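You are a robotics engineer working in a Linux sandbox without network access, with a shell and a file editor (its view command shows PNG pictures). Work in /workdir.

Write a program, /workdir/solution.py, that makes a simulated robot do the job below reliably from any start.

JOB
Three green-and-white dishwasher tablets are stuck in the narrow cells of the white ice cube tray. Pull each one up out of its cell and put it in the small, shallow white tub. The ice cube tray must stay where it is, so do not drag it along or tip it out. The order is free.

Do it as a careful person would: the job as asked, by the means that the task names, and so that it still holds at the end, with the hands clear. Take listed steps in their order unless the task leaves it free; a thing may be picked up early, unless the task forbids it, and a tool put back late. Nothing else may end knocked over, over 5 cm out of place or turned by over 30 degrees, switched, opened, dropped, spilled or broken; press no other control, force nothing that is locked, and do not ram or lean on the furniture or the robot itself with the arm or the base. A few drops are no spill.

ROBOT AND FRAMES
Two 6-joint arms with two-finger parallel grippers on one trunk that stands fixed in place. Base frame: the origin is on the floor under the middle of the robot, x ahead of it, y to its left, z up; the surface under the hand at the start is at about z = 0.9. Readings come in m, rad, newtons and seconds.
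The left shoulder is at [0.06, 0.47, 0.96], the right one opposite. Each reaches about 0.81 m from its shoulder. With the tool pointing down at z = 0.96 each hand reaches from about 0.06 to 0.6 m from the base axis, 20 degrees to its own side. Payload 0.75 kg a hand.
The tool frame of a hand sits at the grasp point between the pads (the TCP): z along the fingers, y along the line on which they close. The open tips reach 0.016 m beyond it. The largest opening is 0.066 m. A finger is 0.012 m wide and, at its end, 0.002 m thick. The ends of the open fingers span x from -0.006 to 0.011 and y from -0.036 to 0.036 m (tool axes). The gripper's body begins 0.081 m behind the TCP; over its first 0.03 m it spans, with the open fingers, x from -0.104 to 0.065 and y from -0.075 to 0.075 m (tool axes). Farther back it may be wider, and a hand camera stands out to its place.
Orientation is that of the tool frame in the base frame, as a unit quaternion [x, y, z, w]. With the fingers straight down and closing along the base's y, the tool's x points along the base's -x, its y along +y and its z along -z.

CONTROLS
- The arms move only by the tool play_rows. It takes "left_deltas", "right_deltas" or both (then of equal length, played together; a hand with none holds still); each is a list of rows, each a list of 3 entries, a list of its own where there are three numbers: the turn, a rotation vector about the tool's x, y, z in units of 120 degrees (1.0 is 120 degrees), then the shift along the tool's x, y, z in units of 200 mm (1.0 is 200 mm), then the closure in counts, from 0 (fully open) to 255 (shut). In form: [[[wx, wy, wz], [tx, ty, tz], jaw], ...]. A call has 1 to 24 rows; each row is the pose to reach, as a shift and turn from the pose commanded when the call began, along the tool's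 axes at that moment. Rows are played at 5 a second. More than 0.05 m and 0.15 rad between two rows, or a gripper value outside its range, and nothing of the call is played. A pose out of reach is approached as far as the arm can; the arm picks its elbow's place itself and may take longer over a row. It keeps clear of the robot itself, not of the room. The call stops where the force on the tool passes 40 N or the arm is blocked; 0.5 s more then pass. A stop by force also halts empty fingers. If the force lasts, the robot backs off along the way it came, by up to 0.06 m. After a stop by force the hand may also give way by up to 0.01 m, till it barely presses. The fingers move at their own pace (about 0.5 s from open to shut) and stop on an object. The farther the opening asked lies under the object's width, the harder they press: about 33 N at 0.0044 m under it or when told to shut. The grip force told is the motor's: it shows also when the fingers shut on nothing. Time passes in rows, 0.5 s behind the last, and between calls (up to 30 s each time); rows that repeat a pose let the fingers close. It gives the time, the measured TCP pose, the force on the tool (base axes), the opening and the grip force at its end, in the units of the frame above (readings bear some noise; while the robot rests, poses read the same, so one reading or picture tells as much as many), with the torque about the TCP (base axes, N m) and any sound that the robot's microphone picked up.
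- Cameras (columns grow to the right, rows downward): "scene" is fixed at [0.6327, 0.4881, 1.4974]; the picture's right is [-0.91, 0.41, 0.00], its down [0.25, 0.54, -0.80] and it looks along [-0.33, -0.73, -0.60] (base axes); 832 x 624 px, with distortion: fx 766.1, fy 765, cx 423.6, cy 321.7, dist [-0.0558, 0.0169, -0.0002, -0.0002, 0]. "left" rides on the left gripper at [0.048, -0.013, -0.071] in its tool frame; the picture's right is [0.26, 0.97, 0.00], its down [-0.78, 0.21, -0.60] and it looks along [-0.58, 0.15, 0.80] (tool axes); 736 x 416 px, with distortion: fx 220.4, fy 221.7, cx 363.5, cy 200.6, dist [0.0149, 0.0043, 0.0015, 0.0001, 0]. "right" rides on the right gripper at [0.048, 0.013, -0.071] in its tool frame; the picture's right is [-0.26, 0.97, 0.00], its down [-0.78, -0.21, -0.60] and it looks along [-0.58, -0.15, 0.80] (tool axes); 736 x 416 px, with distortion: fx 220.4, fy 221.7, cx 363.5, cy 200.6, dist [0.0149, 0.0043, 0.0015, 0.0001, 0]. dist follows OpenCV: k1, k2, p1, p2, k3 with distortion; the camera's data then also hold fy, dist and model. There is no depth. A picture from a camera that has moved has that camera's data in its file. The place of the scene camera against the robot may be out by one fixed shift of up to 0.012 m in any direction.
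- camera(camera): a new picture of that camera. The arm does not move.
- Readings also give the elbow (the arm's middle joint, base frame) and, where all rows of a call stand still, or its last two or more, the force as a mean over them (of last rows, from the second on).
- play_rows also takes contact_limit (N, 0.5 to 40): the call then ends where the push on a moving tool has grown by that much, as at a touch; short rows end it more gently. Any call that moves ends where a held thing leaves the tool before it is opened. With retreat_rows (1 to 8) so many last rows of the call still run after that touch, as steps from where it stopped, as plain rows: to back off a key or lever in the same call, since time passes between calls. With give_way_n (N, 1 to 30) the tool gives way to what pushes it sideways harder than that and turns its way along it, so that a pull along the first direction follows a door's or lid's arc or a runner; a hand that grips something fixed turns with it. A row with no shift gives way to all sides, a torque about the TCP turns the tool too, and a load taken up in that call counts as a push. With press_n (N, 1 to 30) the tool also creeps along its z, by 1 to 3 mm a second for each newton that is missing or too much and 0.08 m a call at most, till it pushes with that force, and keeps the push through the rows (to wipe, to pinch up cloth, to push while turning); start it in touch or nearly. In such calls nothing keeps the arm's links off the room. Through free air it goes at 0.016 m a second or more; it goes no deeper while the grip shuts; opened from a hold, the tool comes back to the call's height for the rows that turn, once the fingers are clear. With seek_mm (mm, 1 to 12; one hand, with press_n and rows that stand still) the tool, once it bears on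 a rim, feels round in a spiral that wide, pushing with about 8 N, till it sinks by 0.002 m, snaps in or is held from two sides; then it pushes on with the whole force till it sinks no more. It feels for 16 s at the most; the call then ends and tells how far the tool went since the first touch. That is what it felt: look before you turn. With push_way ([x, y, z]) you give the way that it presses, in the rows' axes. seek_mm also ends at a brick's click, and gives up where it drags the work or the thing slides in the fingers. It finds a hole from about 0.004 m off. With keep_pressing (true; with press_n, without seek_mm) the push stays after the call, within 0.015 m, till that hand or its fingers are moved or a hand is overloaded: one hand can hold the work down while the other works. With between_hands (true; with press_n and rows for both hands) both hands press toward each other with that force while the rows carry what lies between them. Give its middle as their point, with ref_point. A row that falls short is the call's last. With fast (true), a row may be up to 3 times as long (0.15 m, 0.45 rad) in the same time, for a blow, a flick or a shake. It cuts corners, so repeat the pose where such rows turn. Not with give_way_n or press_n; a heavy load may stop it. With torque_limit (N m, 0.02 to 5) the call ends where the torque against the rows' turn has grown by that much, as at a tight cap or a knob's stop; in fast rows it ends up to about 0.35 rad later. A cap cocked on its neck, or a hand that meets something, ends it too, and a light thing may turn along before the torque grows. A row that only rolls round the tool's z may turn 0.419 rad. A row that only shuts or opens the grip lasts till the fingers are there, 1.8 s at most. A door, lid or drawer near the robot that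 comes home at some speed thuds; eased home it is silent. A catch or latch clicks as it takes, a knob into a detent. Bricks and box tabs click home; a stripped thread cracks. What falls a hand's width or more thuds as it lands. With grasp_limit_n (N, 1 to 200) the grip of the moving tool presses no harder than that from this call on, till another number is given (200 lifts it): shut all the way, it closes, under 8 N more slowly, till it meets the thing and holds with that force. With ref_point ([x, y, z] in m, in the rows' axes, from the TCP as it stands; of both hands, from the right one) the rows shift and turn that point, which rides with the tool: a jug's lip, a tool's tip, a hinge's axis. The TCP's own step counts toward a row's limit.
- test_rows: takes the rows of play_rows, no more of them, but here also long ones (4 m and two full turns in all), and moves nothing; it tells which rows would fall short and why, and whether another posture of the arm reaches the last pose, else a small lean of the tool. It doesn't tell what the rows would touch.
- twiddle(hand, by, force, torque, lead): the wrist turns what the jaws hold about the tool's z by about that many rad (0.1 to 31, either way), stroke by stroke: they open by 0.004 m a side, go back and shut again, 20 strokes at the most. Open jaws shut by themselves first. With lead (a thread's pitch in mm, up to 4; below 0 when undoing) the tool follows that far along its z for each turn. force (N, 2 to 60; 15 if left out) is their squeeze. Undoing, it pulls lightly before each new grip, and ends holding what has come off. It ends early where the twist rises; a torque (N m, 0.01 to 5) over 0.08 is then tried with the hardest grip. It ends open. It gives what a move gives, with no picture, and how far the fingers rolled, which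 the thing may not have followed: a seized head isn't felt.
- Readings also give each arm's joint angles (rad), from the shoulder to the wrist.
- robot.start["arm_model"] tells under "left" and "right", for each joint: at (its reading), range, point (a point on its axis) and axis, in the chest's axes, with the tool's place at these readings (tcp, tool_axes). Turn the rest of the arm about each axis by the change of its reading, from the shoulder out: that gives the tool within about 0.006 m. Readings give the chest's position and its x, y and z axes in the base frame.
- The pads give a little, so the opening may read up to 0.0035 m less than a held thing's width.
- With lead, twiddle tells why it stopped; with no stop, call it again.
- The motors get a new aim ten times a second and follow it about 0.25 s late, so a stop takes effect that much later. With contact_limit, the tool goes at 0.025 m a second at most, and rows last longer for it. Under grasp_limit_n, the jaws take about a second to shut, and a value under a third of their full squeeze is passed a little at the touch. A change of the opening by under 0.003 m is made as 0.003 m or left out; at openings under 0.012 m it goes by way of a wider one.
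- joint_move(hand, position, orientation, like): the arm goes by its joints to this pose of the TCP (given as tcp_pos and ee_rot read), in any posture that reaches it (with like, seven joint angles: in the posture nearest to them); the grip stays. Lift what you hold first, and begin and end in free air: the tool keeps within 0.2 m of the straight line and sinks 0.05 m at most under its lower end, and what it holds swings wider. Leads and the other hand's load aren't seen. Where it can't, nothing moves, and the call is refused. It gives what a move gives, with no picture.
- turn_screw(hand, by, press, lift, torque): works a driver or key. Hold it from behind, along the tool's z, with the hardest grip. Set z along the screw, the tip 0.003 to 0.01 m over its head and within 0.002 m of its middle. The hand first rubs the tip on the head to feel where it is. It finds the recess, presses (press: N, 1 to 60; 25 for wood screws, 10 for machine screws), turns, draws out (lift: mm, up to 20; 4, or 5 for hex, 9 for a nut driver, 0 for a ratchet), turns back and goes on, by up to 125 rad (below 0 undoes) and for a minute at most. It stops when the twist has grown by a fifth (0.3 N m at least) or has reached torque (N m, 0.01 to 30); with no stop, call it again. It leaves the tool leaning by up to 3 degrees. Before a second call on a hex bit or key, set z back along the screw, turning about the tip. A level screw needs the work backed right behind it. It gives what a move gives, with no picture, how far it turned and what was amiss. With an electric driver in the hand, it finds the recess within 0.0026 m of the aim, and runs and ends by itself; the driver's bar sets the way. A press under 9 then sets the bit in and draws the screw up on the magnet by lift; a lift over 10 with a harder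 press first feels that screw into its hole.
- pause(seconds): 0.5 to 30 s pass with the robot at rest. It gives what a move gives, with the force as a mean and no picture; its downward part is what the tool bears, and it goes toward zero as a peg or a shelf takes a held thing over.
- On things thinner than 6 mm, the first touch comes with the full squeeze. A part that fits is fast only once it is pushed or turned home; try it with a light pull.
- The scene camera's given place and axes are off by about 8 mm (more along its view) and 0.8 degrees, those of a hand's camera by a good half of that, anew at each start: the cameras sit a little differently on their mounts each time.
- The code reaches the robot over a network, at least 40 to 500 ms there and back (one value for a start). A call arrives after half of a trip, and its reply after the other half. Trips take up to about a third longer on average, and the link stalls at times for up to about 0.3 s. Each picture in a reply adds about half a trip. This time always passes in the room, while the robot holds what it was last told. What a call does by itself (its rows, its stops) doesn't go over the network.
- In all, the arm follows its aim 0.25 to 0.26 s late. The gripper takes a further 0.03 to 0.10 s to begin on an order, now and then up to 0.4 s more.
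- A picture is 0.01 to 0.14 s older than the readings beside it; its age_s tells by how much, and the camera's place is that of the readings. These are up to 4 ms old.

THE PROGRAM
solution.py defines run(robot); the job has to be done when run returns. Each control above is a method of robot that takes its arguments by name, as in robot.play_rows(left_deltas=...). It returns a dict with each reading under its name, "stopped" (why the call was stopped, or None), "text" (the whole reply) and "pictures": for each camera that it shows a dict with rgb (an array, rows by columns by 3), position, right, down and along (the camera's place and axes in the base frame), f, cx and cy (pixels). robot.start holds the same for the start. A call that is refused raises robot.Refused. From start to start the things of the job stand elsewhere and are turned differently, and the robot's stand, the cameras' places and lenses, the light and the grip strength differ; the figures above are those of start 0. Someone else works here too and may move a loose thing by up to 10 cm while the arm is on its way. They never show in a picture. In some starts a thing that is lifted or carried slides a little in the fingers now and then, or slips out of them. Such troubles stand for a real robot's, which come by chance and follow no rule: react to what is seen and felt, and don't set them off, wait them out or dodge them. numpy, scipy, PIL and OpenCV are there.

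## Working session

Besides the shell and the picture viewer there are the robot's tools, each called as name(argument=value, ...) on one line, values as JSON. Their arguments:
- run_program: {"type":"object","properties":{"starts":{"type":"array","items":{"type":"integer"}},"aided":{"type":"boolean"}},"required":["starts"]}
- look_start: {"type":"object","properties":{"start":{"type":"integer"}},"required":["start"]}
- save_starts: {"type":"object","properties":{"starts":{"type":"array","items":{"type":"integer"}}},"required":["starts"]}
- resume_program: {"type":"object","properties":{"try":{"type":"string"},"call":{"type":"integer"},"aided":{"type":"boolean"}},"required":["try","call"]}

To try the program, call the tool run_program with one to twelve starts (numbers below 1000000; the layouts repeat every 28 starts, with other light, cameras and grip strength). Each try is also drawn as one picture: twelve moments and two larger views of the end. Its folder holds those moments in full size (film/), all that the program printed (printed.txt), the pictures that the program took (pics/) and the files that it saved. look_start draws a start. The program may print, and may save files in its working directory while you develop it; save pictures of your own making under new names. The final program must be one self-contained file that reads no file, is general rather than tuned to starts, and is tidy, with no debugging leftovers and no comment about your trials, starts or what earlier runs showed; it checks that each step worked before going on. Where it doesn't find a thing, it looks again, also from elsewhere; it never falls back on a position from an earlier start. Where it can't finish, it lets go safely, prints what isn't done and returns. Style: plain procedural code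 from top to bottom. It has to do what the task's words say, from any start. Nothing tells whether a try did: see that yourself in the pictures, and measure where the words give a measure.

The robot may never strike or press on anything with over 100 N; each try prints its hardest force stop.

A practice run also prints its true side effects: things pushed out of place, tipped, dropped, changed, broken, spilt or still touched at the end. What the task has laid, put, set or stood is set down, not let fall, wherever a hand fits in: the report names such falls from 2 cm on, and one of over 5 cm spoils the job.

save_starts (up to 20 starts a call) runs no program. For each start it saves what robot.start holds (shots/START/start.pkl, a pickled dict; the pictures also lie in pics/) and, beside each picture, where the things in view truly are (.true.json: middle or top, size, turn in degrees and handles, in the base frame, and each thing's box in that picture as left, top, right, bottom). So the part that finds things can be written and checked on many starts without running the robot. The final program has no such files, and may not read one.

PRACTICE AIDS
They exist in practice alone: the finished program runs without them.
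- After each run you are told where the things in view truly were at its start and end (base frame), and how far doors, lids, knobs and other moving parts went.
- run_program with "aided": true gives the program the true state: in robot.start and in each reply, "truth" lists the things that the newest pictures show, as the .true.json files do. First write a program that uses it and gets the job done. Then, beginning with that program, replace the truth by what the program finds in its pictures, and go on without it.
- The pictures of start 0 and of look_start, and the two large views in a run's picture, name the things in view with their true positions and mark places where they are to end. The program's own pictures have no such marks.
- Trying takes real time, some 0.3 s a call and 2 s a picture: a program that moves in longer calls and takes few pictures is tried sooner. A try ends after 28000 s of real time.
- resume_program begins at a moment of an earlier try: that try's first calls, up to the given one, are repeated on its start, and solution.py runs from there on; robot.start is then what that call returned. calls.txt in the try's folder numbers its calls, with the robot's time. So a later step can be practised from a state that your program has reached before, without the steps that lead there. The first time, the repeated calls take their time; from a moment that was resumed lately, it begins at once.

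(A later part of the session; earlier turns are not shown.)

```bash
cd /workdir && cat src/e_motion.py src/f_fingers.py
```

```text
# ---------------------------------------------------------------- moving

def tool_pose(tip, forward, lean=0.0):
    """The TCP's pose with the fingertips at this point, the camera looking along the level
    direction forward, and the fingers leaning that way from the vertical."""
    upright = pose(tip, np.arctan2(forward[1], forward[0]) * UP) @ pose(turn=(0, np.pi - lean, 0))
    return upright @ pose((0, 0, -TIP))


def tip_of(frame):
    return moved(frame, (0, 0, TIP))


def corrected(frame, error):
    """A pose of the TCP shifted and tilted at the fingertips; an error is such a shift and turn."""
    return pose(error[:3]) @ turned(frame, tip_of(frame), error[3:])


def read_pose(state, hand):
    """The pose of a hand's TCP as the motors tell it."""
    now = state["now"]
    return pose(now[hand + "_tcp_pos"], Rotation.from_quat(now[hand + "_ee_rot"]).as_rotvec())


def true_pose(state, hand):
    """The same, less the error that the hand's camera has shown."""
    return corrected(read_pose(state, hand), state["error"][hand])


def arm_span(state, hand, frame):
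    """From the shoulder to the wrist, with the TCP at this pose."""
    return moved(corrected(frame, -state["error"][hand]), (0, 0, WRIST)) - SHOULDERS[hand]


def within_reach(state, hand, frame):
    """The pose, drawn back on the level toward the shoulder if it is out of reach."""
    span = arm_span(state, hand, frame)
    excess = length(span[:2]) - np.sqrt(WRIST_REACH ** 2 - span[2] ** 2)
    return pose(-max(excess, 0) * unit(span * (1, 1, 0))) @ frame


def move(state, hand, goal, opening=None, step=0.03, rest=0, **limits):
    """Takes a hand straight to a pose and rests there for so many rows. False if it was stopped."""
    if opening is not None:
        state["jaw"][hand] = round(255 * (1 - min(opening / FULL_OPENING, 1)))
    path = [read_pose(state, hand)]
    path += between(path[0], corrected(goal, -state["error"][hand]), step)
    path += [path[-1]] * rest
    for first in range(0, len(path) - 1, 24):
        changes = [inverse(path[first]) @ frame for frame in path[first + 1:first + 25]]
        rows = [[(turn_of(change) / np.radians(120)).tolist(), (change[:3, 3] / 0.2).tolist(), state["jaw"][hand]]
                for change in changes]
        state["now"] = state["robot"].play_rows(**{hand + "_deltas": rows}, **limits)
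        if state["now"]["stopped"]:
            return False
    return True


def upper_arm_slope(state, hand, frame):
    """How steeply the upper arm rises with the TCP at this pose."""
    span = arm_span(state, hand, frame)
    return np.arcsin(unit(span)[2]) + np.arccos(min(length(span) / ARM_LENGTH, 1))


def lift_upper_arm(state, hand):
    """Asks the joint that lifts the upper arm to rise, till it just follows."""
    start = state["now"][hand + "_joint angles"][1]
    for _ in range(8):
        frame = read_pose(state, hand)
        axis = unit(np.cross(moved(frame, (0, 0, WRIST)) - SHOULDERS[hand], UP))
        move(state, hand, corrected(turned(frame, SHOULDERS[hand], 0.015 * axis), state["error"][hand]))
        note("   slack", 1000 * (state["now"][hand + "_joint angles"][1] - start))
        if state["now"][hand + "_joint angles"][1] < start - 0.004:
            return


def travel(state, hand, goal, opening=None, step=0.03):
    """Takes a hand to a pose, or as near as it reaches. The joint that lifts the upper arm lags by much
    when it reverses, and the hand would sink by that; so where it has to rise on a low way, its slack is
    taken up first."""
    goal, here = within_reach(state, hand, goal), true_pose(state, hand)
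    low = [frame for frame in [here] + between(here, goal, 0.01) if tip_of(frame)[2] < CARRY_HEIGHT + 0.03]
    slopes = np.array([upper_arm_slope(state, hand, frame) for frame in low])
    if (slopes > np.minimum.accumulate(slopes) + 0.02).any():
        lift_upper_arm(state, hand)
    return move(state, hand, goal, opening, step, rest=1)


def creep(state, hand, goal):
    """Takes the fingertips straight to a point nearby, in short steps, each aimed from where the last
    one ended. The joint that lifts the upper arm sticks too much for this, so it is left as it is and
    the hand tilts a little. False if something holds the hand back."""
    way, asked = goal - tip_of(true_pose(state, hand)), 0
    while True:
        frame, rest = read_pose(state, hand), goal - tip_of(true_pose(state, hand))
        left = rest @ unit(way)
        note("   creep", -1000 * rest, state["now"][hand + "_wrist_force"], state["now"][hand + "_joint angles"][1:4:2])
        if left < 0.0008:
            return True
        if asked + left > length(way) + BACKLASH:
            return False
        asked += min(left, STRIDE)
        wrist = moved(frame, (0, 0, WRIST))
        pitch = unit(np.cross(UP, wrist - SHOULDERS[hand]))
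        joints = (wrist, pitch), (np.array(state["now"][hand + "_elbow"]), pitch), (SHOULDERS[hand], UP)
        effects = np.column_stack([np.cross(axis, tip_of(frame) - point) for point, axis in joints])
        turns = np.linalg.solve(effects, min(left, STRIDE) * unit(way) + 0.7 * (rest - left * unit(way)))
        for (point, axis), turn in zip(joints, turns):
            frame = turned(frame, point, turn * axis)
        if not move(state, hand, corrected(frame, state["error"][hand])):
            return False


def creep_up(state, hand, rise):
    return creep(state, hand, tip_of(true_pose(state, hand)) + rise * UP)


def rise_to(state, hand, height):
    """Takes the fingertips straight up to this height, if they are below it. False if they stay below."""
    for _ in range(4):
        here = true_pose(state, hand)
        lift = height - tip_of(here)[2]
        if lift < 0.006:
            return True
        move(state, hand, within_reach(state, hand, pose(lift * UP) @ here), step=0.01)
    return False


def park(state, hand):
    """Takes an empty hand back in front of the chest, clear of the other and of the view."""
    home = tool_pose((0.13, 0.22 * SIDES[hand], 1.09), (0.3, -SIDES[hand]))
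    if distance(true_pose(state, hand), home) > 0.03:
        rise_to(state, hand, CARRY_HEIGHT)
        travel(state, hand, home, FULL_OPENING, step=0.04)


def holds(state, hand):
    """Whether the shut fingers are kept apart by something."""
    return state["jaw"][hand] == 255 and state["now"][hand + "_gripper_width"] > 0.008


# ---------------------------------------------------------------- the hand's camera against its fingers

def finger_outline(opening):
    """The straight edges of the two black fingers near their tips, in the tool's frame."""
    edges = []
    for s in (-1, 1):
        near = np.array([TIP_HALF_WIDTH, s * opening / 2, TIP])
        far = near * (-1, 1, 1)
        outer = near + (0, s * 0.0021, 0)
        far_edge, outer_edge = np.array([-0.364, s * 0.102, -1]), np.array([0.202, s * 0.434, -1])
        end = line_edge(0.8 * near + 0.2 * far, 0.2 * near + 0.8 * far, (0, 0, 1))
        edges += [end, end,
                  line_edge(far + 0.002 * far_edge, far + 0.04 * far_edge, (0, -s, 0)),
                  line_edge(outer + 0.002 * outer_edge, outer + 0.028 * outer_edge, (1, 0, 0.3))]
    return np.vstack(edges)


def find_mount(picture, nominal):
    """The camera's pose in the tool's frame, from a picture with fully open fingers, and the share
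    of its outline that the worse finger shows."""
    outline, guess = finger_outline(FULL_OPENING), inverse(nominal)
    across = find_edges(picture, guess, outline, 2, 0.12)[1]
    image = np.minimum(cv2.GaussianBlur(brightness(picture), (0, 0), 1.5), 130)
    steps = np.arange(-0.015, 0.0151, 0.001)
    shifts = np.stack(np.meshgrid(steps, steps, steps), -1).reshape(-1, 1, 3)
    pixels = project(picture, moved(guess, outline[:, :3] + shifts))
    merit = (sample(image, pixels + 2 * across) - sample(image, pixels - 2 * across)).mean(1)
    tool = fit_outline(picture, guess @ pose(shifts[merit.argmax(), 0]), outline, [0.005] * 6, 0.12, (6, 4, 3, 2, 1))[0]
    _, _, misses, weights, _ = find_edges(picture, tool, outline, 2, 0.12)
    seen = (weights > 0.9) & (np.abs(misses) < 0.7)
    return inverse(tool), min(finger.mean() for finger in np.split(seen, 2))
```

```bash
cd /workdir && cat src/g_tablets.py src/h_look.py
```

```text
# ---------------------------------------------------------------- finding the tablets

def green_image(picture):
    """1 where the picture is clearly greener than its whites, else 0."""
    red, green, blue = cv2.GaussianBlur(picture["rgb"].astype(np.float32), (0, 0), 0.6).transpose(2, 0, 1)
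    lit = (red > 100) & (red < 240)
    cast = np.percentile(green[lit] / red[lit], 90) if lit.any() else 1
    return ((green - cast * red > 0.06 * (green + red + 40)) & (green > blue) & (red < 220)).astype(np.float32)


def zones_of(state, points):
    """What lies under each point: the counter, the tub, the tray's top or one of its cells."""
    zones = np.full(points.shape[:-1], ON_COUNTER)
    zones[room_in(state["tub"], TUB_HALF, TUB_CORNER, points) > 0] = IN_TUB
    zones[room_in(state["tray"], TRAY_HALF, 0, points) > 0] = ON_TRAY
    for number, cell in enumerate(CELLS):
        zones[room_in(state["tray"] @ pose(cell), CELL_HALF, 0, points) > 0] = number
    return zones


def zone_of(state, tablet):
    return zones_of(state, tablet[None, :3, 3])[0]


def top_of(tablet):
    return tablet[2, 3] + np.abs(tablet[2, :3]) @ TABLET_HALF


def overlaps(state, picture, tablets, points, green):
    """For each of these poses of a tablet, how well the green that it would show matches the
    green seen (0 to 1). The points lie at the height of the rims, which hide what is under them."""
    eye = picture["camera"][:3, 3]
    eyes = ((eye - tablets[:, None, :3, 3]) @ tablets[:, :3, :3]).astype(np.float32)
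    rays = ((points - eye) @ tablets[:, :3, :3]).astype(np.float32) + 1e-9
    half = np.float32(TABLET_HALF - 0.0005)
    enter, leave = ((-half * np.sign(rays) - eyes) / rays).max(-1), ((half * np.sign(rays) - eyes) / rays).min(-1)
    open_to_view = (enter < 1) | (zones_of(state, points) == zones_of(state, tablets[:, None, :3, 3]))
    shown = (enter < leave) & open_to_view & (eyes[..., 0] + enter * rays[..., 0] > GREEN_FROM)
    return (shown & green).sum(1) / (shown | green).sum(1)


def likelihoods(state, picture, tablets, points, green):
    """The overlaps, weighed: a tablet's white top is bright, it doesn't stick in the tub's wall, and
    it is likely to be about where one has been put."""
    corners = tablets[:, None, :3, 3] + TABLET_POINTS @ tablets[:, :3, :3].transpose(0, 2, 1)
    tops = tablets[:, :3, 3] - 0.003 * tablets[:, :3, 0]
    tops[:, 2] = corners[..., 2].max(1)
    white = top_view(picture, brightness(picture), tops) / (top_view(picture, brightness(picture), points[::7]).max() + 1)
    white = np.where(tablets[:, 2, 0] > 0.5, 0.8, np.minimum(white, 1))
    room = room_in(state["tub"], TUB_HALF, TUB_CORNER, corners)
    in_wall = np.maximum(np.minimum(TUB_WALL - room.min(1), room.max(1)), 0)
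    near = [np.exp(-(length((tablets - state["tub"] @ put)[:, :2, 3]) / 0.018) ** 2) for put in state["put"]]
    weights = 0.4 + 0.6 * white - 30 * in_wall + 0.2 * np.max(near + [0 * white], 0)
    return weights * overlaps(state, picture, tablets, points, green)


def fit_in_cell(state, picture, points, green):
    """The tablet, upright in a cell, that best explains a green patch, and its overlap."""
    patch = moved(inverse(state["tray"]), points[green].mean(0))
    centre = (0, 0, FLOOR + TABLET_HALF[2] - TRAY_TOP)
    tablets = np.array([state["tray"] @ pose(cell + centre + (x, y, 0), turn * UP)
                        for cell in CELLS[np.argsort(length(CELLS - patch))[:2]] for turn in (0, np.pi)
                        for x in np.arange(-0.007, 0.0071, 0.001) for y in np.arange(-0.006, 0.0061, 0.002)])
    scores = overlaps(state, picture, tablets, points, green)
    return tablets[scores.argmax()], scores.max()


def fit_loose(state, picture, points, green, floor):
    """The same for a tablet that stands or lies anyhow on a floor of this height."""
    eye, patch = picture["camera"][:3, 3], points[green].mean(0)
    tablets = []
    for tipped in ((0, 0, 0), (1, 0, 0), (0, 1, 0), (0, -1, 0)):
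        for turn in np.radians(np.arange(0, 360, 20)):
            tablet = pose(turn=turn * UP) @ pose(turn=np.pi / 2 * np.array(tipped))
            half_height, layer = np.abs(tablet[2, :3]) @ TABLET_HALF, tablet[:3, 0] * 0.005
            level = floor + half_height + layer[2] + (half_height / 2 if tipped[1] == 0 else 0)
            seen = eye + (patch - eye) * (level - eye[2]) / (patch[2] - eye[2])
            for back in (0, 0.012):
                tablet[:3, 3] = *(seen - layer)[:2] + back * unit((patch - eye)[:2]), floor + half_height
                tablets.append(tablet.copy())
    tablets = np.array(tablets)
    scores = likelihoods(state, picture, tablets, points, green)
    for keep, step in ((48, 4), (24, 3), (16, 2), (12, 2), (8, 2), (8, 1), (6, 1), (4, 1), (4, 0.5), (2, 0.5)):
        best = np.argsort(-scores)[:keep]
        tablets, scores = tablets[best], scores[best]
        for change in step * np.vstack([np.eye(3), -np.eye(3)]):
            trials = tablets.copy()
            trials[:, :3, :3] = pose(turn=0.05 * change[2] * UP)[:3, :3] @ tablets[:, :3, :3]
            trials[:, :2, 3] += 0.001 * change[:2]
            trial_scores = likelihoods(state, picture, trials, points, green)
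            better = trial_scores > scores
            tablets[better], scores[better] = trials[better], trial_scores[better]
    return tablets[scores.argmax()], scores.max()


def find_tablets(state, picture, middle, radius):
    """The poses of the tablets that a picture shows around this middle."""
    grid = level_grid(middle, radius, TRAY_TOP, 0.001)
    green = top_view(picture, green_image(picture), grid) > 0.5
    _, patches, boxes, _ = cv2.connectedComponentsWithStats(cv2.dilate(np.uint8(green), np.ones((5, 5))))
    tablets = []
    for number, (left, top, width, height, _) in enumerate(boxes[1:], 1):
        window = np.s_[max(top - 6, 0):top + height + 6, max(left - 6, 0):left + width + 6]
        points, patch = grid[window].reshape(-1, 3), (green & (patches == number))[window].ravel()
        if patch.sum() < 25 or max(width, height) > 90:
            continue
        zone = zones_of(state, points[patch].mean(0)[None])[0]
        fit = fit_in_cell(state, picture, points, patch) if zone >= ON_TRAY else (None, 0)
        if fit[1] < 0.55:
            floors = {ON_COUNTER: [COUNTER], IN_TUB: [FLOOR]}.get(zone, [FLOOR, TRAY_TOP])
            loose = [fit_loose(state, picture, points, patch, floor) for floor in floors]
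            fit = max([(fit[0], 1.5 * fit[1])] + loose, key=lambda entry: entry[1])
        if fit[1] > 0.3:
            tablets.append(fit[0])
            if "dbg" in state: state["dbg"].append((zone, fit[1]))
    return tablets


# ---------------------------------------------------------------- looking

# Ample: how much of the outline has to show for full merit. Needed: the least merit of a fit.
THINGS = {"tray": dict(outline=TRAY_OUTLINE, scores=tray_scores, height=TRAY_TOP, contrast=0.05, ample=0.3, needed=0.6),
          "tub": dict(outline=TUB_OUTLINE, scores=tub_scores, height=TUB_TOP, contrast=0.025, ample=0.8, needed=0.55)}
SURE_MERIT = 0.8


def look(state, source):
    """A new picture, with the best known pose of its camera. A hand's picture with fully open
    fingers also serves to find the camera's place on the hand."""
    picture = dict(state["robot"].camera(camera=source)["pictures"][source], source=source)
    picture["camera"] = camera_pose(picture)
    if source == "scene":
        picture["camera"] = state["scene_error"] @ picture["camera"]
    else:
        if state["jaw"][source] == 0 and state["mount_share"][source] < GOOD_MOUNT:
            mount, share = find_mount(picture, inverse(read_pose(state, source)) @ picture["camera"])
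            if share > max(state["mount_share"][source], FAIR_MOUNT):
                state["mount"][source], state["mount_share"][source] = mount, share
            note("mount", source, share)
        if source in state["mount"]:
            picture["camera"] = true_pose(state, source) @ state["mount"][source]
        else:
            picture["camera"] = true_pose(state, source) @ inverse(read_pose(state, source)) @ picture["camera"]
    return picture


def look_from(state, hand, lookout):
    """A picture from an empty hand, taken from one of its lookouts."""
    rise_to(state, hand, CARRY_HEIGHT)
    travel(state, hand, tool_pose(*lookout), FULL_OPENING)
    return look(state, hand)


def plausible(state, picture, name, frame):
    """Whether the tray or the tub could stand so: level, on the counter, and the tub beside the tray
    and white inside."""
    if frame[2, 2] < 0.98 or abs(frame[2, 3] - THINGS[name]["height"]) > 0.035 or frame[0, 3] < COUNTER_EDGE:
        return False
    inside = top_view(picture, brightness(picture), level_grid(frame[:3, 3], 0.04, frame[2, 3], 0.01))
    on_tray = "tray" in state and room_in(state["tray"], TRAY_HALF, 0, frame[:3, 3]) > -0.02
    return name == "tray" or (inside > DARK).mean() > 0.2 and not on_tray


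def refine(state, picture, name, guess):
    """Fits the tray's or the tub's outline from a guess. Returns the pose and the shares of fit_outline."""
    thing, camera = THINGS[name], picture["camera"]
    spread = (0.05, 0.05, 0.2, 0.05, 0.05, 0.02)
    if picture["source"] == "scene":  # once the tray has shown this camera's height and tilt, they are trusted
        spread = (0.002, 0.002, 1, 1, 1, 0.0004) if name == "tub" and "tray" in state else (0.02, 0.02, 1, 1, 1, 0.01)
    frame, on_edge, shown = fit_outline(picture, inverse(camera) @ guess, thing["outline"], spread, thing["contrast"])
    return camera @ frame, on_edge, shown


def unmoved(state, name, frame):
    return name in state and distance(frame, state[name]) < 0.02 and abs(frame[:3, 0] @ state[name][:3, 0]) > 0.99


def best_fit(state, picture, name, guesses):
    """The best fit from these guesses, as merit and pose. One that lies where the thing was is preferred."""
    fits = [(0, None)]
    for guess in guesses:
        frame, on_edge, shown = refine(state, picture, name, guess)
        if plausible(state, picture, name, frame):
            merit = on_edge * np.sqrt(min(shown / THINGS[name]["ample"], 1)) * (0.92 + 0.1 * shown)
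            fits.append((merit + 0.1 * unmoved(state, name, frame), frame))
    return max(fits, key=lambda fit: fit[0])


def search(state, picture, name, radii):
    """The pose of the tray or the tub in a picture, or None. The search goes ever farther (0: not at
    all) around where it was, till a fit leaves no doubt."""
    thing, known, merit, frame = THINGS[name], state.get(name), 0, None
    for radius in radii:
        guesses = [] if known is None else [known]
        if radius:
            middle = WORK_MIDDLE if known is None or radius == WORK_RADIUS else known[:2, 3]
            beside = state.get("tray") if name == "tub" else None
            guesses += candidates(picture, thing["scores"], thing["height"], middle, radius, beside)
        merit, frame = max((merit, frame), best_fit(state, picture, name, guesses), key=lambda fit: fit[0])
        note("locate", name, picture["source"], radius, merit)
        if merit >= SURE_MERIT:
            break
    if merit < thing["needed"]:
        return None
    if name == "tray" and radius:  # it fits nearly as well one cell farther on, but with fewer edges
        fits = [refine(state, picture, name, frame @ pose((k * CELL_PITCH, 0, 0))) for k in (0, -1, 1)]
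        return max(fits, key=lambda fit: fit[1] * fit[2] + 0.02 * unmoved(state, name, fit[0]))[0]
    return frame


def locate(state, picture, name, radii):
    """Finds the tray or the tub in a picture and notes its pose. As it stands level and at a known
    height, it shows the error of the camera's tilt and height. Where the scene camera has just seen it,
    it also shows how far a hand is off on the level."""
    frame, known, source = search(state, picture, name, radii), state.get(name), picture["source"]
    if frame is None:
        return False
    pivot = frame[:3, 3] if source == "scene" else tip_of(true_pose(state, source))
    tilt = np.cross(frame[:3, 2], UP)
    change = turned(pose(), pivot, tilt)
    shift = (THINGS[name]["height"] - (change @ frame)[2, 3]) * UP
    if state["seen_by"].get(name) == "scene" != source and distance(change @ frame, known) < 0.045:
        shift = (known - change @ frame)[:3, 3]
    change = pose(shift) @ change
    if source != "scene":
        state["error"][source] += np.r_[shift, tilt]
    elif name == "tray":
        state["scene_error"] = change @ state["scene_error"]

    picture["camera"], frame = change @ picture["camera"], change @ frame
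    ahead = frame[:3, 0] if known is None or frame[:3, 0] @ known[:3, 0] > 0 else -frame[:3, 0]
    state[name], state["seen_by"][name] = pose(frame[:3, 3], np.arctan2(ahead[1], ahead[0]) * UP), source
    return True


def sort_tablets(state, tablets):
    """Counts those that are in the tub, and returns the others, the tray's first. Tablets that lie close
    together may show as one, so one that is seen where the last was let go also adds to the count."""
    zones = [zone_of(state, tablet) for tablet in tablets]
    state["in_tub"] = [inverse(state["tub"]) @ tablet for tablet, zone in zip(tablets, zones) if zone == IN_TUB]
    arrived = [count for spot, count in state["let_go"] for seen in state["in_tub"] if distance(spot, seen) < 0.03]
    state["counted"] = max(state["counted"], len(state["in_tub"]), *arrived)
    return [tablets[k] for k in np.argsort(zones)[::-1] if zones[k] != IN_TUB]


def survey(state):
    """Finds the tray, the tub and the tablets that are not in it yet: with the scene camera, and
    where that leaves something missing, with the hands' cameras from several places."""
    for source, lookout in [("scene", None)] + [(hand, lookout) for hand in SIDES for lookout in LOOKOUTS[hand]]:
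        for hand in SIDES:
            if hand != source:
                park(state, hand)
        picture = look(state, source) if lookout is None else look_from(state, source, lookout)
        seen = [locate(state, picture, name, (0.05, WORK_RADIUS) if name in state else (WORK_RADIUS,)) for name in THINGS]
        if any(seen) and "tray" in state and "tub" in state:
            tablets = sort_tablets(state, find_tablets(state, picture, WORK_MIDDLE, WORK_RADIUS))
            note("survey", source, seen, len(tablets), state["counted"])
            if not seen[1] and state["counted"] >= TABLETS:
                tablets = [tablet for tablet in tablets if distance(tablet, state["tub"]) > 0.1]
            if tablets or state["counted"] >= TABLETS:
                return tablets
    return []
```

```bash
cd /workdir && cat src/i_pick.py src/j_place.py src/z_debug.py
```

```text
# ---------------------------------------------------------------- taking a tablet

def hand_points(opening):
    """Points on the outside of the fingers and of the gripper's body, in the tool's frame."""
    back = np.arange(0, 0.061, 0.005)
    fingers = [np.column_stack([x * (TIP_HALF_WIDTH + slope * back), y * (opening / 2 + 0.002 + 0.43 * back), TIP - back])
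               for x, slope in ((1, 0.2), (-1, 0.36)) for y in (-1, 1)]
    body = [(x, y, -0.081) for x in (0.045, 0.065) for y in np.linspace(-0.075, 0.075, 11)]
    return np.vstack(fingers + [body])


def clearance(state, points):
    """How near a set of points comes to the tray and to the tub's wall."""
    tray = np.maximum(-room_in(state["tray"], TRAY_HALF, 0, points), points[..., 2] - TRAY_TOP)
    wall = np.maximum(np.abs(room_in(state["tub"], TUB_HALF, TUB_CORNER, points) - 0.003) - 0.003, points[..., 2] - TUB_TOP)
    return np.minimum(tray, wall).min(-1)


def least_lean(state, hand, tip, forward):
    """The least lean with which the fingertips reach this point; a right angle if there is none."""
    for lean in LEANS:
        if length(arm_span(state, hand, tool_pose(tip, forward, lean))) < EASY_REACH:
            return lean
    return np.pi / 2


def level_ways(tablet):
    """The four level directions along a tablet's edges, each with the tablet's width across it."""
    return [(sign * np.cross(tablet[:3, k], UP), 2 * TABLET_HALF[k])
            for k in range(3) if abs(tablet[2, k]) < 0.5 for sign in (-1, 1)]


def grip_pose(state, tablet, forward, lean):
    """The pose in which the fingers shut on a tablet: deep, but just clear of what is under them, and
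    in a cell a little toward its middle, so that they don't push the tablet against a wall."""
    middle, zone = tablet[:3, 3], zone_of(state, tablet)
    ground = COUNTER + 0.002 if zone == ON_COUNTER else TRAY_TOP
    height = max(ground + TIP_GAP, top_of(tablet) - 0.016) + TIP_HALF_WIDTH * np.sin(lean)
    if zone >= 0:
        middle = 0.75 * middle + 0.25 * moved(state["tray"], CELLS[zone])
    return tool_pose(np.r_[middle[:2], height] + 0.003 * np.tan(lean) * forward, forward, lean)


def best_grip(state, hand, tablet):
    """The easiest way for a hand to take a tablet, as cost, forward direction, lean and how much wider
    than the tablet the fingers open. The pose of a loose tablet is less sure, so wide is better there."""
    outward = unit((tablet[:3, 3] - SHOULDERS[hand]) * (1, 1, 0))
    grips = []
    for forward, width in level_ways(tablet):
        lean = least_lean(state, hand, np.r_[tablet[:2, 3], tablet[2, 3] + 0.05], forward)
        for spare in [OPEN_BY] if zone_of(state, tablet) >= 0 else [OPEN_BY, LOOSE_OPEN_BY]:
            room = clearance(state, moved(grip_pose(state, tablet, forward, lean), hand_points(width + spare)))
            cost = lean + 25 * width - 0.2 * forward @ outward + 100 * max(TIP_GAP - room, 0) - 10 * (spare - OPEN_BY)
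            grips.append((cost, forward, lean, spare))
    return min(grips, key=lambda grip: grip[0])


def effort(state, hand, tablet):
    """How awkward it is for a hand to take this tablet and bring it to the tub."""
    outward = unit((state["tub"][:3, 3] - SHOULDERS[hand]) * (1, 1, 0))
    lean = least_lean(state, hand, state["tub"][:3, 3] + 0.04 * UP - 0.02 * outward, outward)
    return max(best_grip(state, hand, tablet)[0], 0.5) + 2 * max(lean - 0.7, 0) + 0.1 * (hand == "left")


def sight_tablet(state, hand, tablet, radii):
    """Looks anew at the tray and at a tablet. Returns the tablet's pose, or None if it isn't seen."""
    picture = look(state, hand)
    if zone_of(state, tablet) == ON_COUNTER:
        if radii[0]:
            locate(state, picture, "tray", radii[:1])
            locate(state, picture, "tub", radii[:1])
    else:
        in_tray = inverse(state["tray"]) @ tablet
        if not locate(state, picture, "tray", radii):
            return None
        tablet = state["tray"] @ in_tray
    found = find_tablets(state, picture, tablet[:3, 3], 0.14 if radii[0] else 0.05)
    found = [other for other in found if zone_of(state, other) != IN_TUB]
    return min(found, key=lambda other: distance(other, tablet), default=None)


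def off_by(state, hand, goal):
    """Where the fingertips are against those of a goal (forward, sideways, up), and the turn between."""
    here, side = true_pose(state, hand), goal[:3, 1]
    shift = tip_of(here) - tip_of(goal)
    return np.array([shift @ np.cross(side, UP), shift @ side, shift[2]]), length(turn_of(inverse(goal) @ here))


def hover(state, hand, tablet):
    """Brings the open hand high over a tablet, first by way of its lookouts till the camera's place on
    the hand is known. Returns the tablet's pose as seen from there, or None."""
    for lookout in LOOKOUTS[hand]:
        if state["mount_share"][hand] < GOOD_MOUNT and lookout not in state["visited"]:
            state["visited"].append(lookout)
            locate(state, look_from(state, hand, lookout), "tray", (0.05, 0.15))
    for swing, height in ((0, 0.07), (0, 0.07), (0.5, 0.1), (-0.5, 0.1), (0, 0.14)):
        _, forward, lean, _ = best_grip(state, hand, tablet)
        goal = tool_pose(np.r_[tablet[:2, 3], TRAY_TOP + height], moved(pose(turn=swing * UP), forward), min(lean, 0.5))
        if not travel(state, hand, goal, FULL_OPENING):
            return None
        found = sight_tablet(state, hand, tablet, (0.05, 0.15))
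        if found is not None:
            tablet = found
            if hand in state["mount"] and length(tip_of(true_pose(state, hand))[:2] - tablet[:2, 3]) < 0.07:
                return tablet
    return None


def close_in(state, hand, tablet):
    """Steers the fingers down on both sides of a tablet, looking after each step. Returns the
    tablet's pose and its width between them, or None."""
    _, forward, lean, spare = best_grip(state, hand, tablet)
    if lean > LEANS[-1]:
        return None
    for step in range(14):
        forward, width = max(level_ways(tablet), key=lambda way: way[0] @ forward)
        goal = grip_pose(state, tablet, forward, lean)
        (along, aside, up), turn = off_by(state, hand, goal)
        note("close", step, 1000 * np.array([along, aside, up]), np.degrees(turn), width)
        above, astray = max(top_of(tablet), TRAY_TOP) + 0.008 - tip_of(goal)[2], np.hypot(along / 2, aside)
        if step == 0 or np.hypot(along, aside) > 0.012 or turn > 0.12:
            height = tip_of(goal)[2] + above + (0.02 if astray < 0.03 and turn < 0.3 else 0.04)
            rise_to(state, hand, height)
            moving = travel(state, hand, pose((height - tip_of(goal)[2]) * UP) @ goal, width + spare, step=0.012)
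        elif astray > 0.003 or up > above + 0.006:
            moving = creep_up(state, hand, max(above - up, 0)) and creep(state, hand, tip_of(goal) + above * UP)
        elif abs(up) > 0.0015:
            moving = creep(state, hand, tip_of(goal))
        else:
            return tablet, width
        tablet = sight_tablet(state, hand, tablet, (0, 0.05, 0.15)) if moving else None
        if tablet is None:
            return None
    return None


def pull_out(state, hand, tablet, width):
    """Shuts the fingers on a tablet and lifts it straight up. Returns its pose in the tool's frame,
    or None if it isn't held or the tray is caught too."""
    move(state, hand, true_pose(state, hand), opening=0, rest=2, grasp_limit_n=GRIP_FORCE)
    note("shut", state["now"][hand + "_gripper_width"], state["now"][hand + "_finger_force"])
    start, zone = true_pose(state, hand), zone_of(state, tablet)
    if not holds(state, hand) or zone >= 0 and state["now"][hand + "_gripper_width"] > width + 0.002:
        return None
    held = inverse(start) @ tablet
    held[1, 3] = 0
    if zone >= 0:
        inward = 0.25 * (moved(state["tray"], CELLS[zone]) - tablet[:3, 3]) * (1, 1, 0)
        creep(state, hand, tip_of(start) + inward + 0.016 * UP)
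        carried = true_pose(state, hand) @ inverse(start) @ state["tray"]
        merit, tray = best_fit(state, look(state, hand), "tray", [state["tray"], carried])
        note("lift", 1000 * (tip_of(true_pose(state, hand)) - tip_of(start)), merit, merit and 1000 * (tray - state["tray"])[:3, 3])
        if merit > 0.5 and tray[2, 3] > TRAY_TOP + 0.007:
            creep(state, hand, tip_of(start))
            return None
    creep_up(state, hand, 0.016)
    rise_to(state, hand, CARRY_HEIGHT)
    return held if holds(state, hand) else None


# ---------------------------------------------------------------- setting a tablet down

def best_release(state, hand, held, in_tub):
    """The pose in which to let the tablet go, in the tub or else on the counter beside the tray: just
    over the floor, clear of the walls and the other tablets, with little lean. None if out of reach."""
    middle, radius = (state["tub"][:3, 3], 0.06) if in_tub else (state["tray"][:3, 3] + (0.1, 0, 0), 0.1)
    forward = unit((middle - SHOULDERS[hand]) * (1, 1, 0))
    spots = level_grid(middle, radius, FLOOR if in_tub else COUNTER, radius / 15).reshape(-1, 3)
    spots = spots[zones_of(state, spots) == (IN_TUB if in_tub else ON_COUNTER)]
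    others = np.vstack([moved(state["tub"] @ other, TABLET_POINTS) for other in state["put"] + state["in_tub"]]
                       + [SHOULDERS[hand]])
    heading = pose(turn=np.arctan2(forward[1], forward[0]) * UP)
    wanted = 0.012 if state["seen_by"]["tub"] == hand else 0.022
    best_merit, best = -np.inf, None
    for lean in LEANS[::2]:
        frame = tool_pose((0, 0, 0), forward, lean)
        tablet = moved(frame @ held, TABLET_POINTS)
        foot = np.r_[tablet.mean(0)[:2], tablet[:, 2].min()]
        frame, tablet = pose(-foot) @ frame, tablet - foot
        spans = length(spots + 0.045 * UP + arm_span(state, hand, frame))
        near, stretch = spots[spans < WRIST_REACH][:, None], np.maximum(spans[spans < WRIST_REACH] - EASY_REACH, 0)
        if not len(near):
            continue
        if in_tub:
            room = room_in(state["tub"], TUB_HALF, TUB_CORNER, near + tablet).min(1) - 0.005
        else:
            room = clearance(state, near + tablet * (1, 1, 0)) - 0.02
        apart = -room_in(heading, np.abs(tablet @ heading[:3, :2]).max(0), 0, others - near).max(1)
        aside = np.abs((near[:, 0] - middle) @ heading[:3, 1]) * in_tub  # leaves room for the next
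        fingers = moved(frame, hand_points(state["now"][hand + "_gripper_width"] + RELEASE_BY))
        for gap in np.arange(RELEASE_GAP, 0.035, 0.005):
            free = clearance(state, near + gap * UP + fingers)
            merit = (np.minimum(room, wanted) + 0.6 * np.minimum(apart, 0.016) + 1.5 * np.minimum(free, 0.008) + 0.15 * aside
                     - 0.5 * gap - 0.4 * stretch - 0.008 * lean - 0.03 * max(lean - 0.7, 0))
            merit[(room < 0.003) | (free < 0)] = -np.inf
            if merit.max() > best_merit:
                best_merit, best = merit.max(), pose(near[merit.argmax(), 0] + gap * UP) @ frame
                info = np.degrees(lean), 1000 * np.array([gap, room[merit.argmax()], apart[merit.argmax()], free[merit.argmax()]])
    if best is not None: note("release", *info)
    return best


def tub_lookout(state, hand, back, height):
    """A pose from which the hand's camera sees into the tub."""
    forward = unit((state["tub"][:3, 3] - SHOULDERS[hand]) * (1, 1, 0))
    tip = np.r_[(state["tub"][:3, 3] - back * forward)[:2], height]
    lean = np.clip(least_lean(state, hand, tip, forward), 0.35, 0.75)
    return tool_pose(tip, forward, lean)


def sight_tub(state, hand, radii):
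    """Looks for the tub with the scene camera and then with the hand's. Tells which of them saw it."""
    return [source for source in ("scene", hand) if locate(state, look(state, source), "tub", radii)]


def find_tub(state, hand):
    """Carries the tablet toward the tub and looks for that from several places. If it is washed out in
    the hand's pictures, the scene camera's sight of it has to do."""
    seen = []
    for back, height in ((0.06, CARRY_HEIGHT + 0.005), (0.04, 1.02), (0.12, 1.04), (0.02, CARRY_HEIGHT + 0.005)):
        travel(state, hand, tub_lookout(state, hand, back, height), step=0.02)
        if not holds(state, hand):
            return False
        seen += sight_tub(state, hand, (0, 0.04, 0.15))
        if hand in seen:
            break
    return bool(seen)


def line_up(state, hand, held):
    """Brings the tablet over a free spot of the tub, looking till it is there. Returns the pose in
    which to let it go, or None."""
    for _ in range(3):
        rise_to(state, hand, CARRY_HEIGHT)
        goal = best_release(state, hand, held, in_tub=True) if find_tub(state, hand) else None
        if goal is None:
            return None
        tub, spot = state["tub"], inverse(state["tub"]) @ goal
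        above = pose((TUB_TOP + 0.02 - moved(goal @ held, TABLET_POINTS)[:, 2].min()) * UP)
        for _ in range(3):
            travel(state, hand, above @ state["tub"] @ spot, step=0.015)
            if not holds(state, hand):
                return None
            if not sight_tub(state, hand, (0, 0.04, 0.15)) or distance(tub, state["tub"]) > 0.015:
                break
            shift, turn = off_by(state, hand, state["tub"] @ spot)
            note("line", 1000 * shift, np.degrees(turn))
            if length(shift[:2]) < 0.012 and turn < 0.12:
                return state["tub"] @ spot
    return None


def lower_into_tub(state, hand, held):
    """Lowers the tablet to the tub's floor, and notes that spot as taken, be it by something that is
    in the way. False if the tablet doesn't get there or the tub has moved."""
    goal = line_up(state, hand, held)
    if goal is None:
        return False
    rim = TUB_TOP + 0.008 - moved(goal @ held, TABLET_POINTS)[:, 2].min()
    if creep(state, hand, tip_of(goal) + rim * UP):
        creep(state, hand, tip_of(goal))
    state["put"].append(inverse(state["tub"]) @ true_pose(state, hand) @ held)
    if not holds(state, hand) or off_by(state, hand, goal)[0][2] > 0.008:
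        return False
    tub = search(state, look(state, "scene"), "tub", (0, 0.04, 0.15))
    note("still", None if tub is None else 1000 * (tub - state["tub"])[:3, 3])
    return tub is None or distance(tub, state["tub"]) < 0.02


def let_go(state, hand):
    """Opens the fingers a little and draws them up and off the tablet."""
    move(state, hand, true_pose(state, hand), opening=state["now"][hand + "_gripper_width"] + RELEASE_BY, rest=2)
    creep_up(state, hand, 0.012)
    rise_to(state, hand, CARRY_HEIGHT)


def deliver(state, hand, held):
    """Puts the held tablet in the tub and looks at what is in there. If that can't be done, the tablet
    is set down on the counter."""
    if any(holds(state, hand) and lower_into_tub(state, hand, held) for _ in range(3)):
        state["let_go"].append((state["put"][-1], state["counted"] + 1))
        let_go(state, hand)
        travel(state, hand, tub_lookout(state, hand, 0.08, 1.03), FULL_OPENING, step=0.02)
        picture = look(state, hand)
        if locate(state, picture, "tub", (0, 0.04)):
            sort_tablets(state, find_tablets(state, picture, state["tub"][:3, 3], 0.085))
        note("counted", state["counted"], len(state["in_tub"]))
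    elif holds(state, hand):
        rise_to(state, hand, CARRY_HEIGHT)
        goal = best_release(state, hand, held, in_tub=False)
        if goal is not None:
            travel(state, hand, pose(0.05 * UP) @ goal, step=0.02)
            creep(state, hand, tip_of(goal))


# ---------------------------------------------------------------- the job

def run(robot):
    state = {"robot": robot, "now": robot.start, "put": [], "let_go": [], "in_tub": [], "counted": 0, "mount": {}, "seen_by": {},
             "visited": [], "scene_error": pose(), "jaw": dict.fromkeys(SIDES, 0), "mount_share": dict.fromkeys(SIDES, 0),
             "error": {hand: np.zeros(6) for hand in SIDES}}
    tablets = survey(state)
    for attempt in range(ATTEMPTS):
        if not tablets:
            break
        efforts = [(effort(state, hand, tablet), number, hand) for number, tablet in enumerate(tablets) for hand in SIDES]
        _, number, hand = min(efforts)
        note("attempt", attempt, hand, tablets[number][:3, 3] * 1000, [round(e[0], 2) for e in efforts])
        park(state, "left" if hand == "right" else "right")
        tablet = hover(state, hand, tablets[number])
        grip = None if tablet is None else close_in(state, hand, tablet)
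        held = None if grip is None else pull_out(state, hand, *grip)
        if held is not None:
            deliver(state, hand, held)
        if state["jaw"][hand] == 255:
            let_go(state, hand)
        tablets = survey(state)
    for hand in SIDES:
        park(state, hand)
    if tablets or state["counted"] < TABLETS:
        print(f"Not done: {state['counted']} of {TABLETS} tablets are seen in the tub, {len(tablets)} outside it.")
    else:
        print("All three tablets are in the tub.")


# ---- development wrapper
import pickle, traceback, sys, time
np.set_printoptions(suppress=True, precision=1, linewidth=200)
LOG = []; TXT = []; CALLS = []
def note(*a):
    s = ' '.join(('%.3g' % x) if isinstance(x, (float, np.floating)) else str(x) for x in a)
    TXT.append('[%d] %s' % (len(LOG) - 1, s))
class Spy:
    def __init__(s, r): s.r = r; s.start = r.start; s.Refused = r.Refused; s.n = 0
    def play_rows(s, **k):
        o = s.r.play_rows(**k); s.n += 1
        CALLS.append((s.n, len(LOG), k, {a: b for a, b in o.items() if a not in ('pictures', 'text')}))
        if o['stopped']: note('STOPPED call', s.n, o['stopped'])
        for l in o['text'].split('\n'):
            if any(w in l.lower() for w in ('sound', 'heard', 'thud', 'short', 'slid')): note('TEXT', l[:200])
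        return o
    def camera(s, **k):
        o = s.r.camera(**k); s.n += 1; s.truth = o.get('truth'); return o
_run, _look = run, look
def look(state, source):
    p = _look(state, source)
    LOG.append(dict(tag=sys._getframe(1).f_code.co_name, cam=source, call=state['robot'].n, truth=state['robot'].truth,
        pic={k: v for k, v in p.items() if k != 'brightness'}, now={k: v for k, v in state['now'].items() if k not in ('pictures',)},
        state={k: pickle.loads(pickle.dumps(v)) for k, v in state.items() if k not in ('robot', 'now')}))
    return p
_pull = pull_out
def pull_out(state, *a):
    state['held'] = None; state['hand'] = a[0]; state['held'] = _pull(state, *a); return state['held']
def run(robot):
    t0 = time.process_time()
    try: _run(Spy(robot))
    except Exception: print(traceback.format_exc()[-700:]); TXT.append(traceback.format_exc())
    print('pics', len(LOG), 'attempts', sum('attempt' in t for t in TXT), 'stops', sum('STOPPED' in t for t in TXT), 'cpu %.0f' % (time.process_time() - t0))
    open('notes.txt', 'w').write('\n'.join(TXT) + '\n')
    for l in LOG: l['pic']['rgb'] = cv2.imencode('.png', l['pic']['rgb'])[1]
    pickle.dump(LOG, open('log.pkl', 'wb')); pickle.dump(CALLS, open('calls.pkl', 'wb'))
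```

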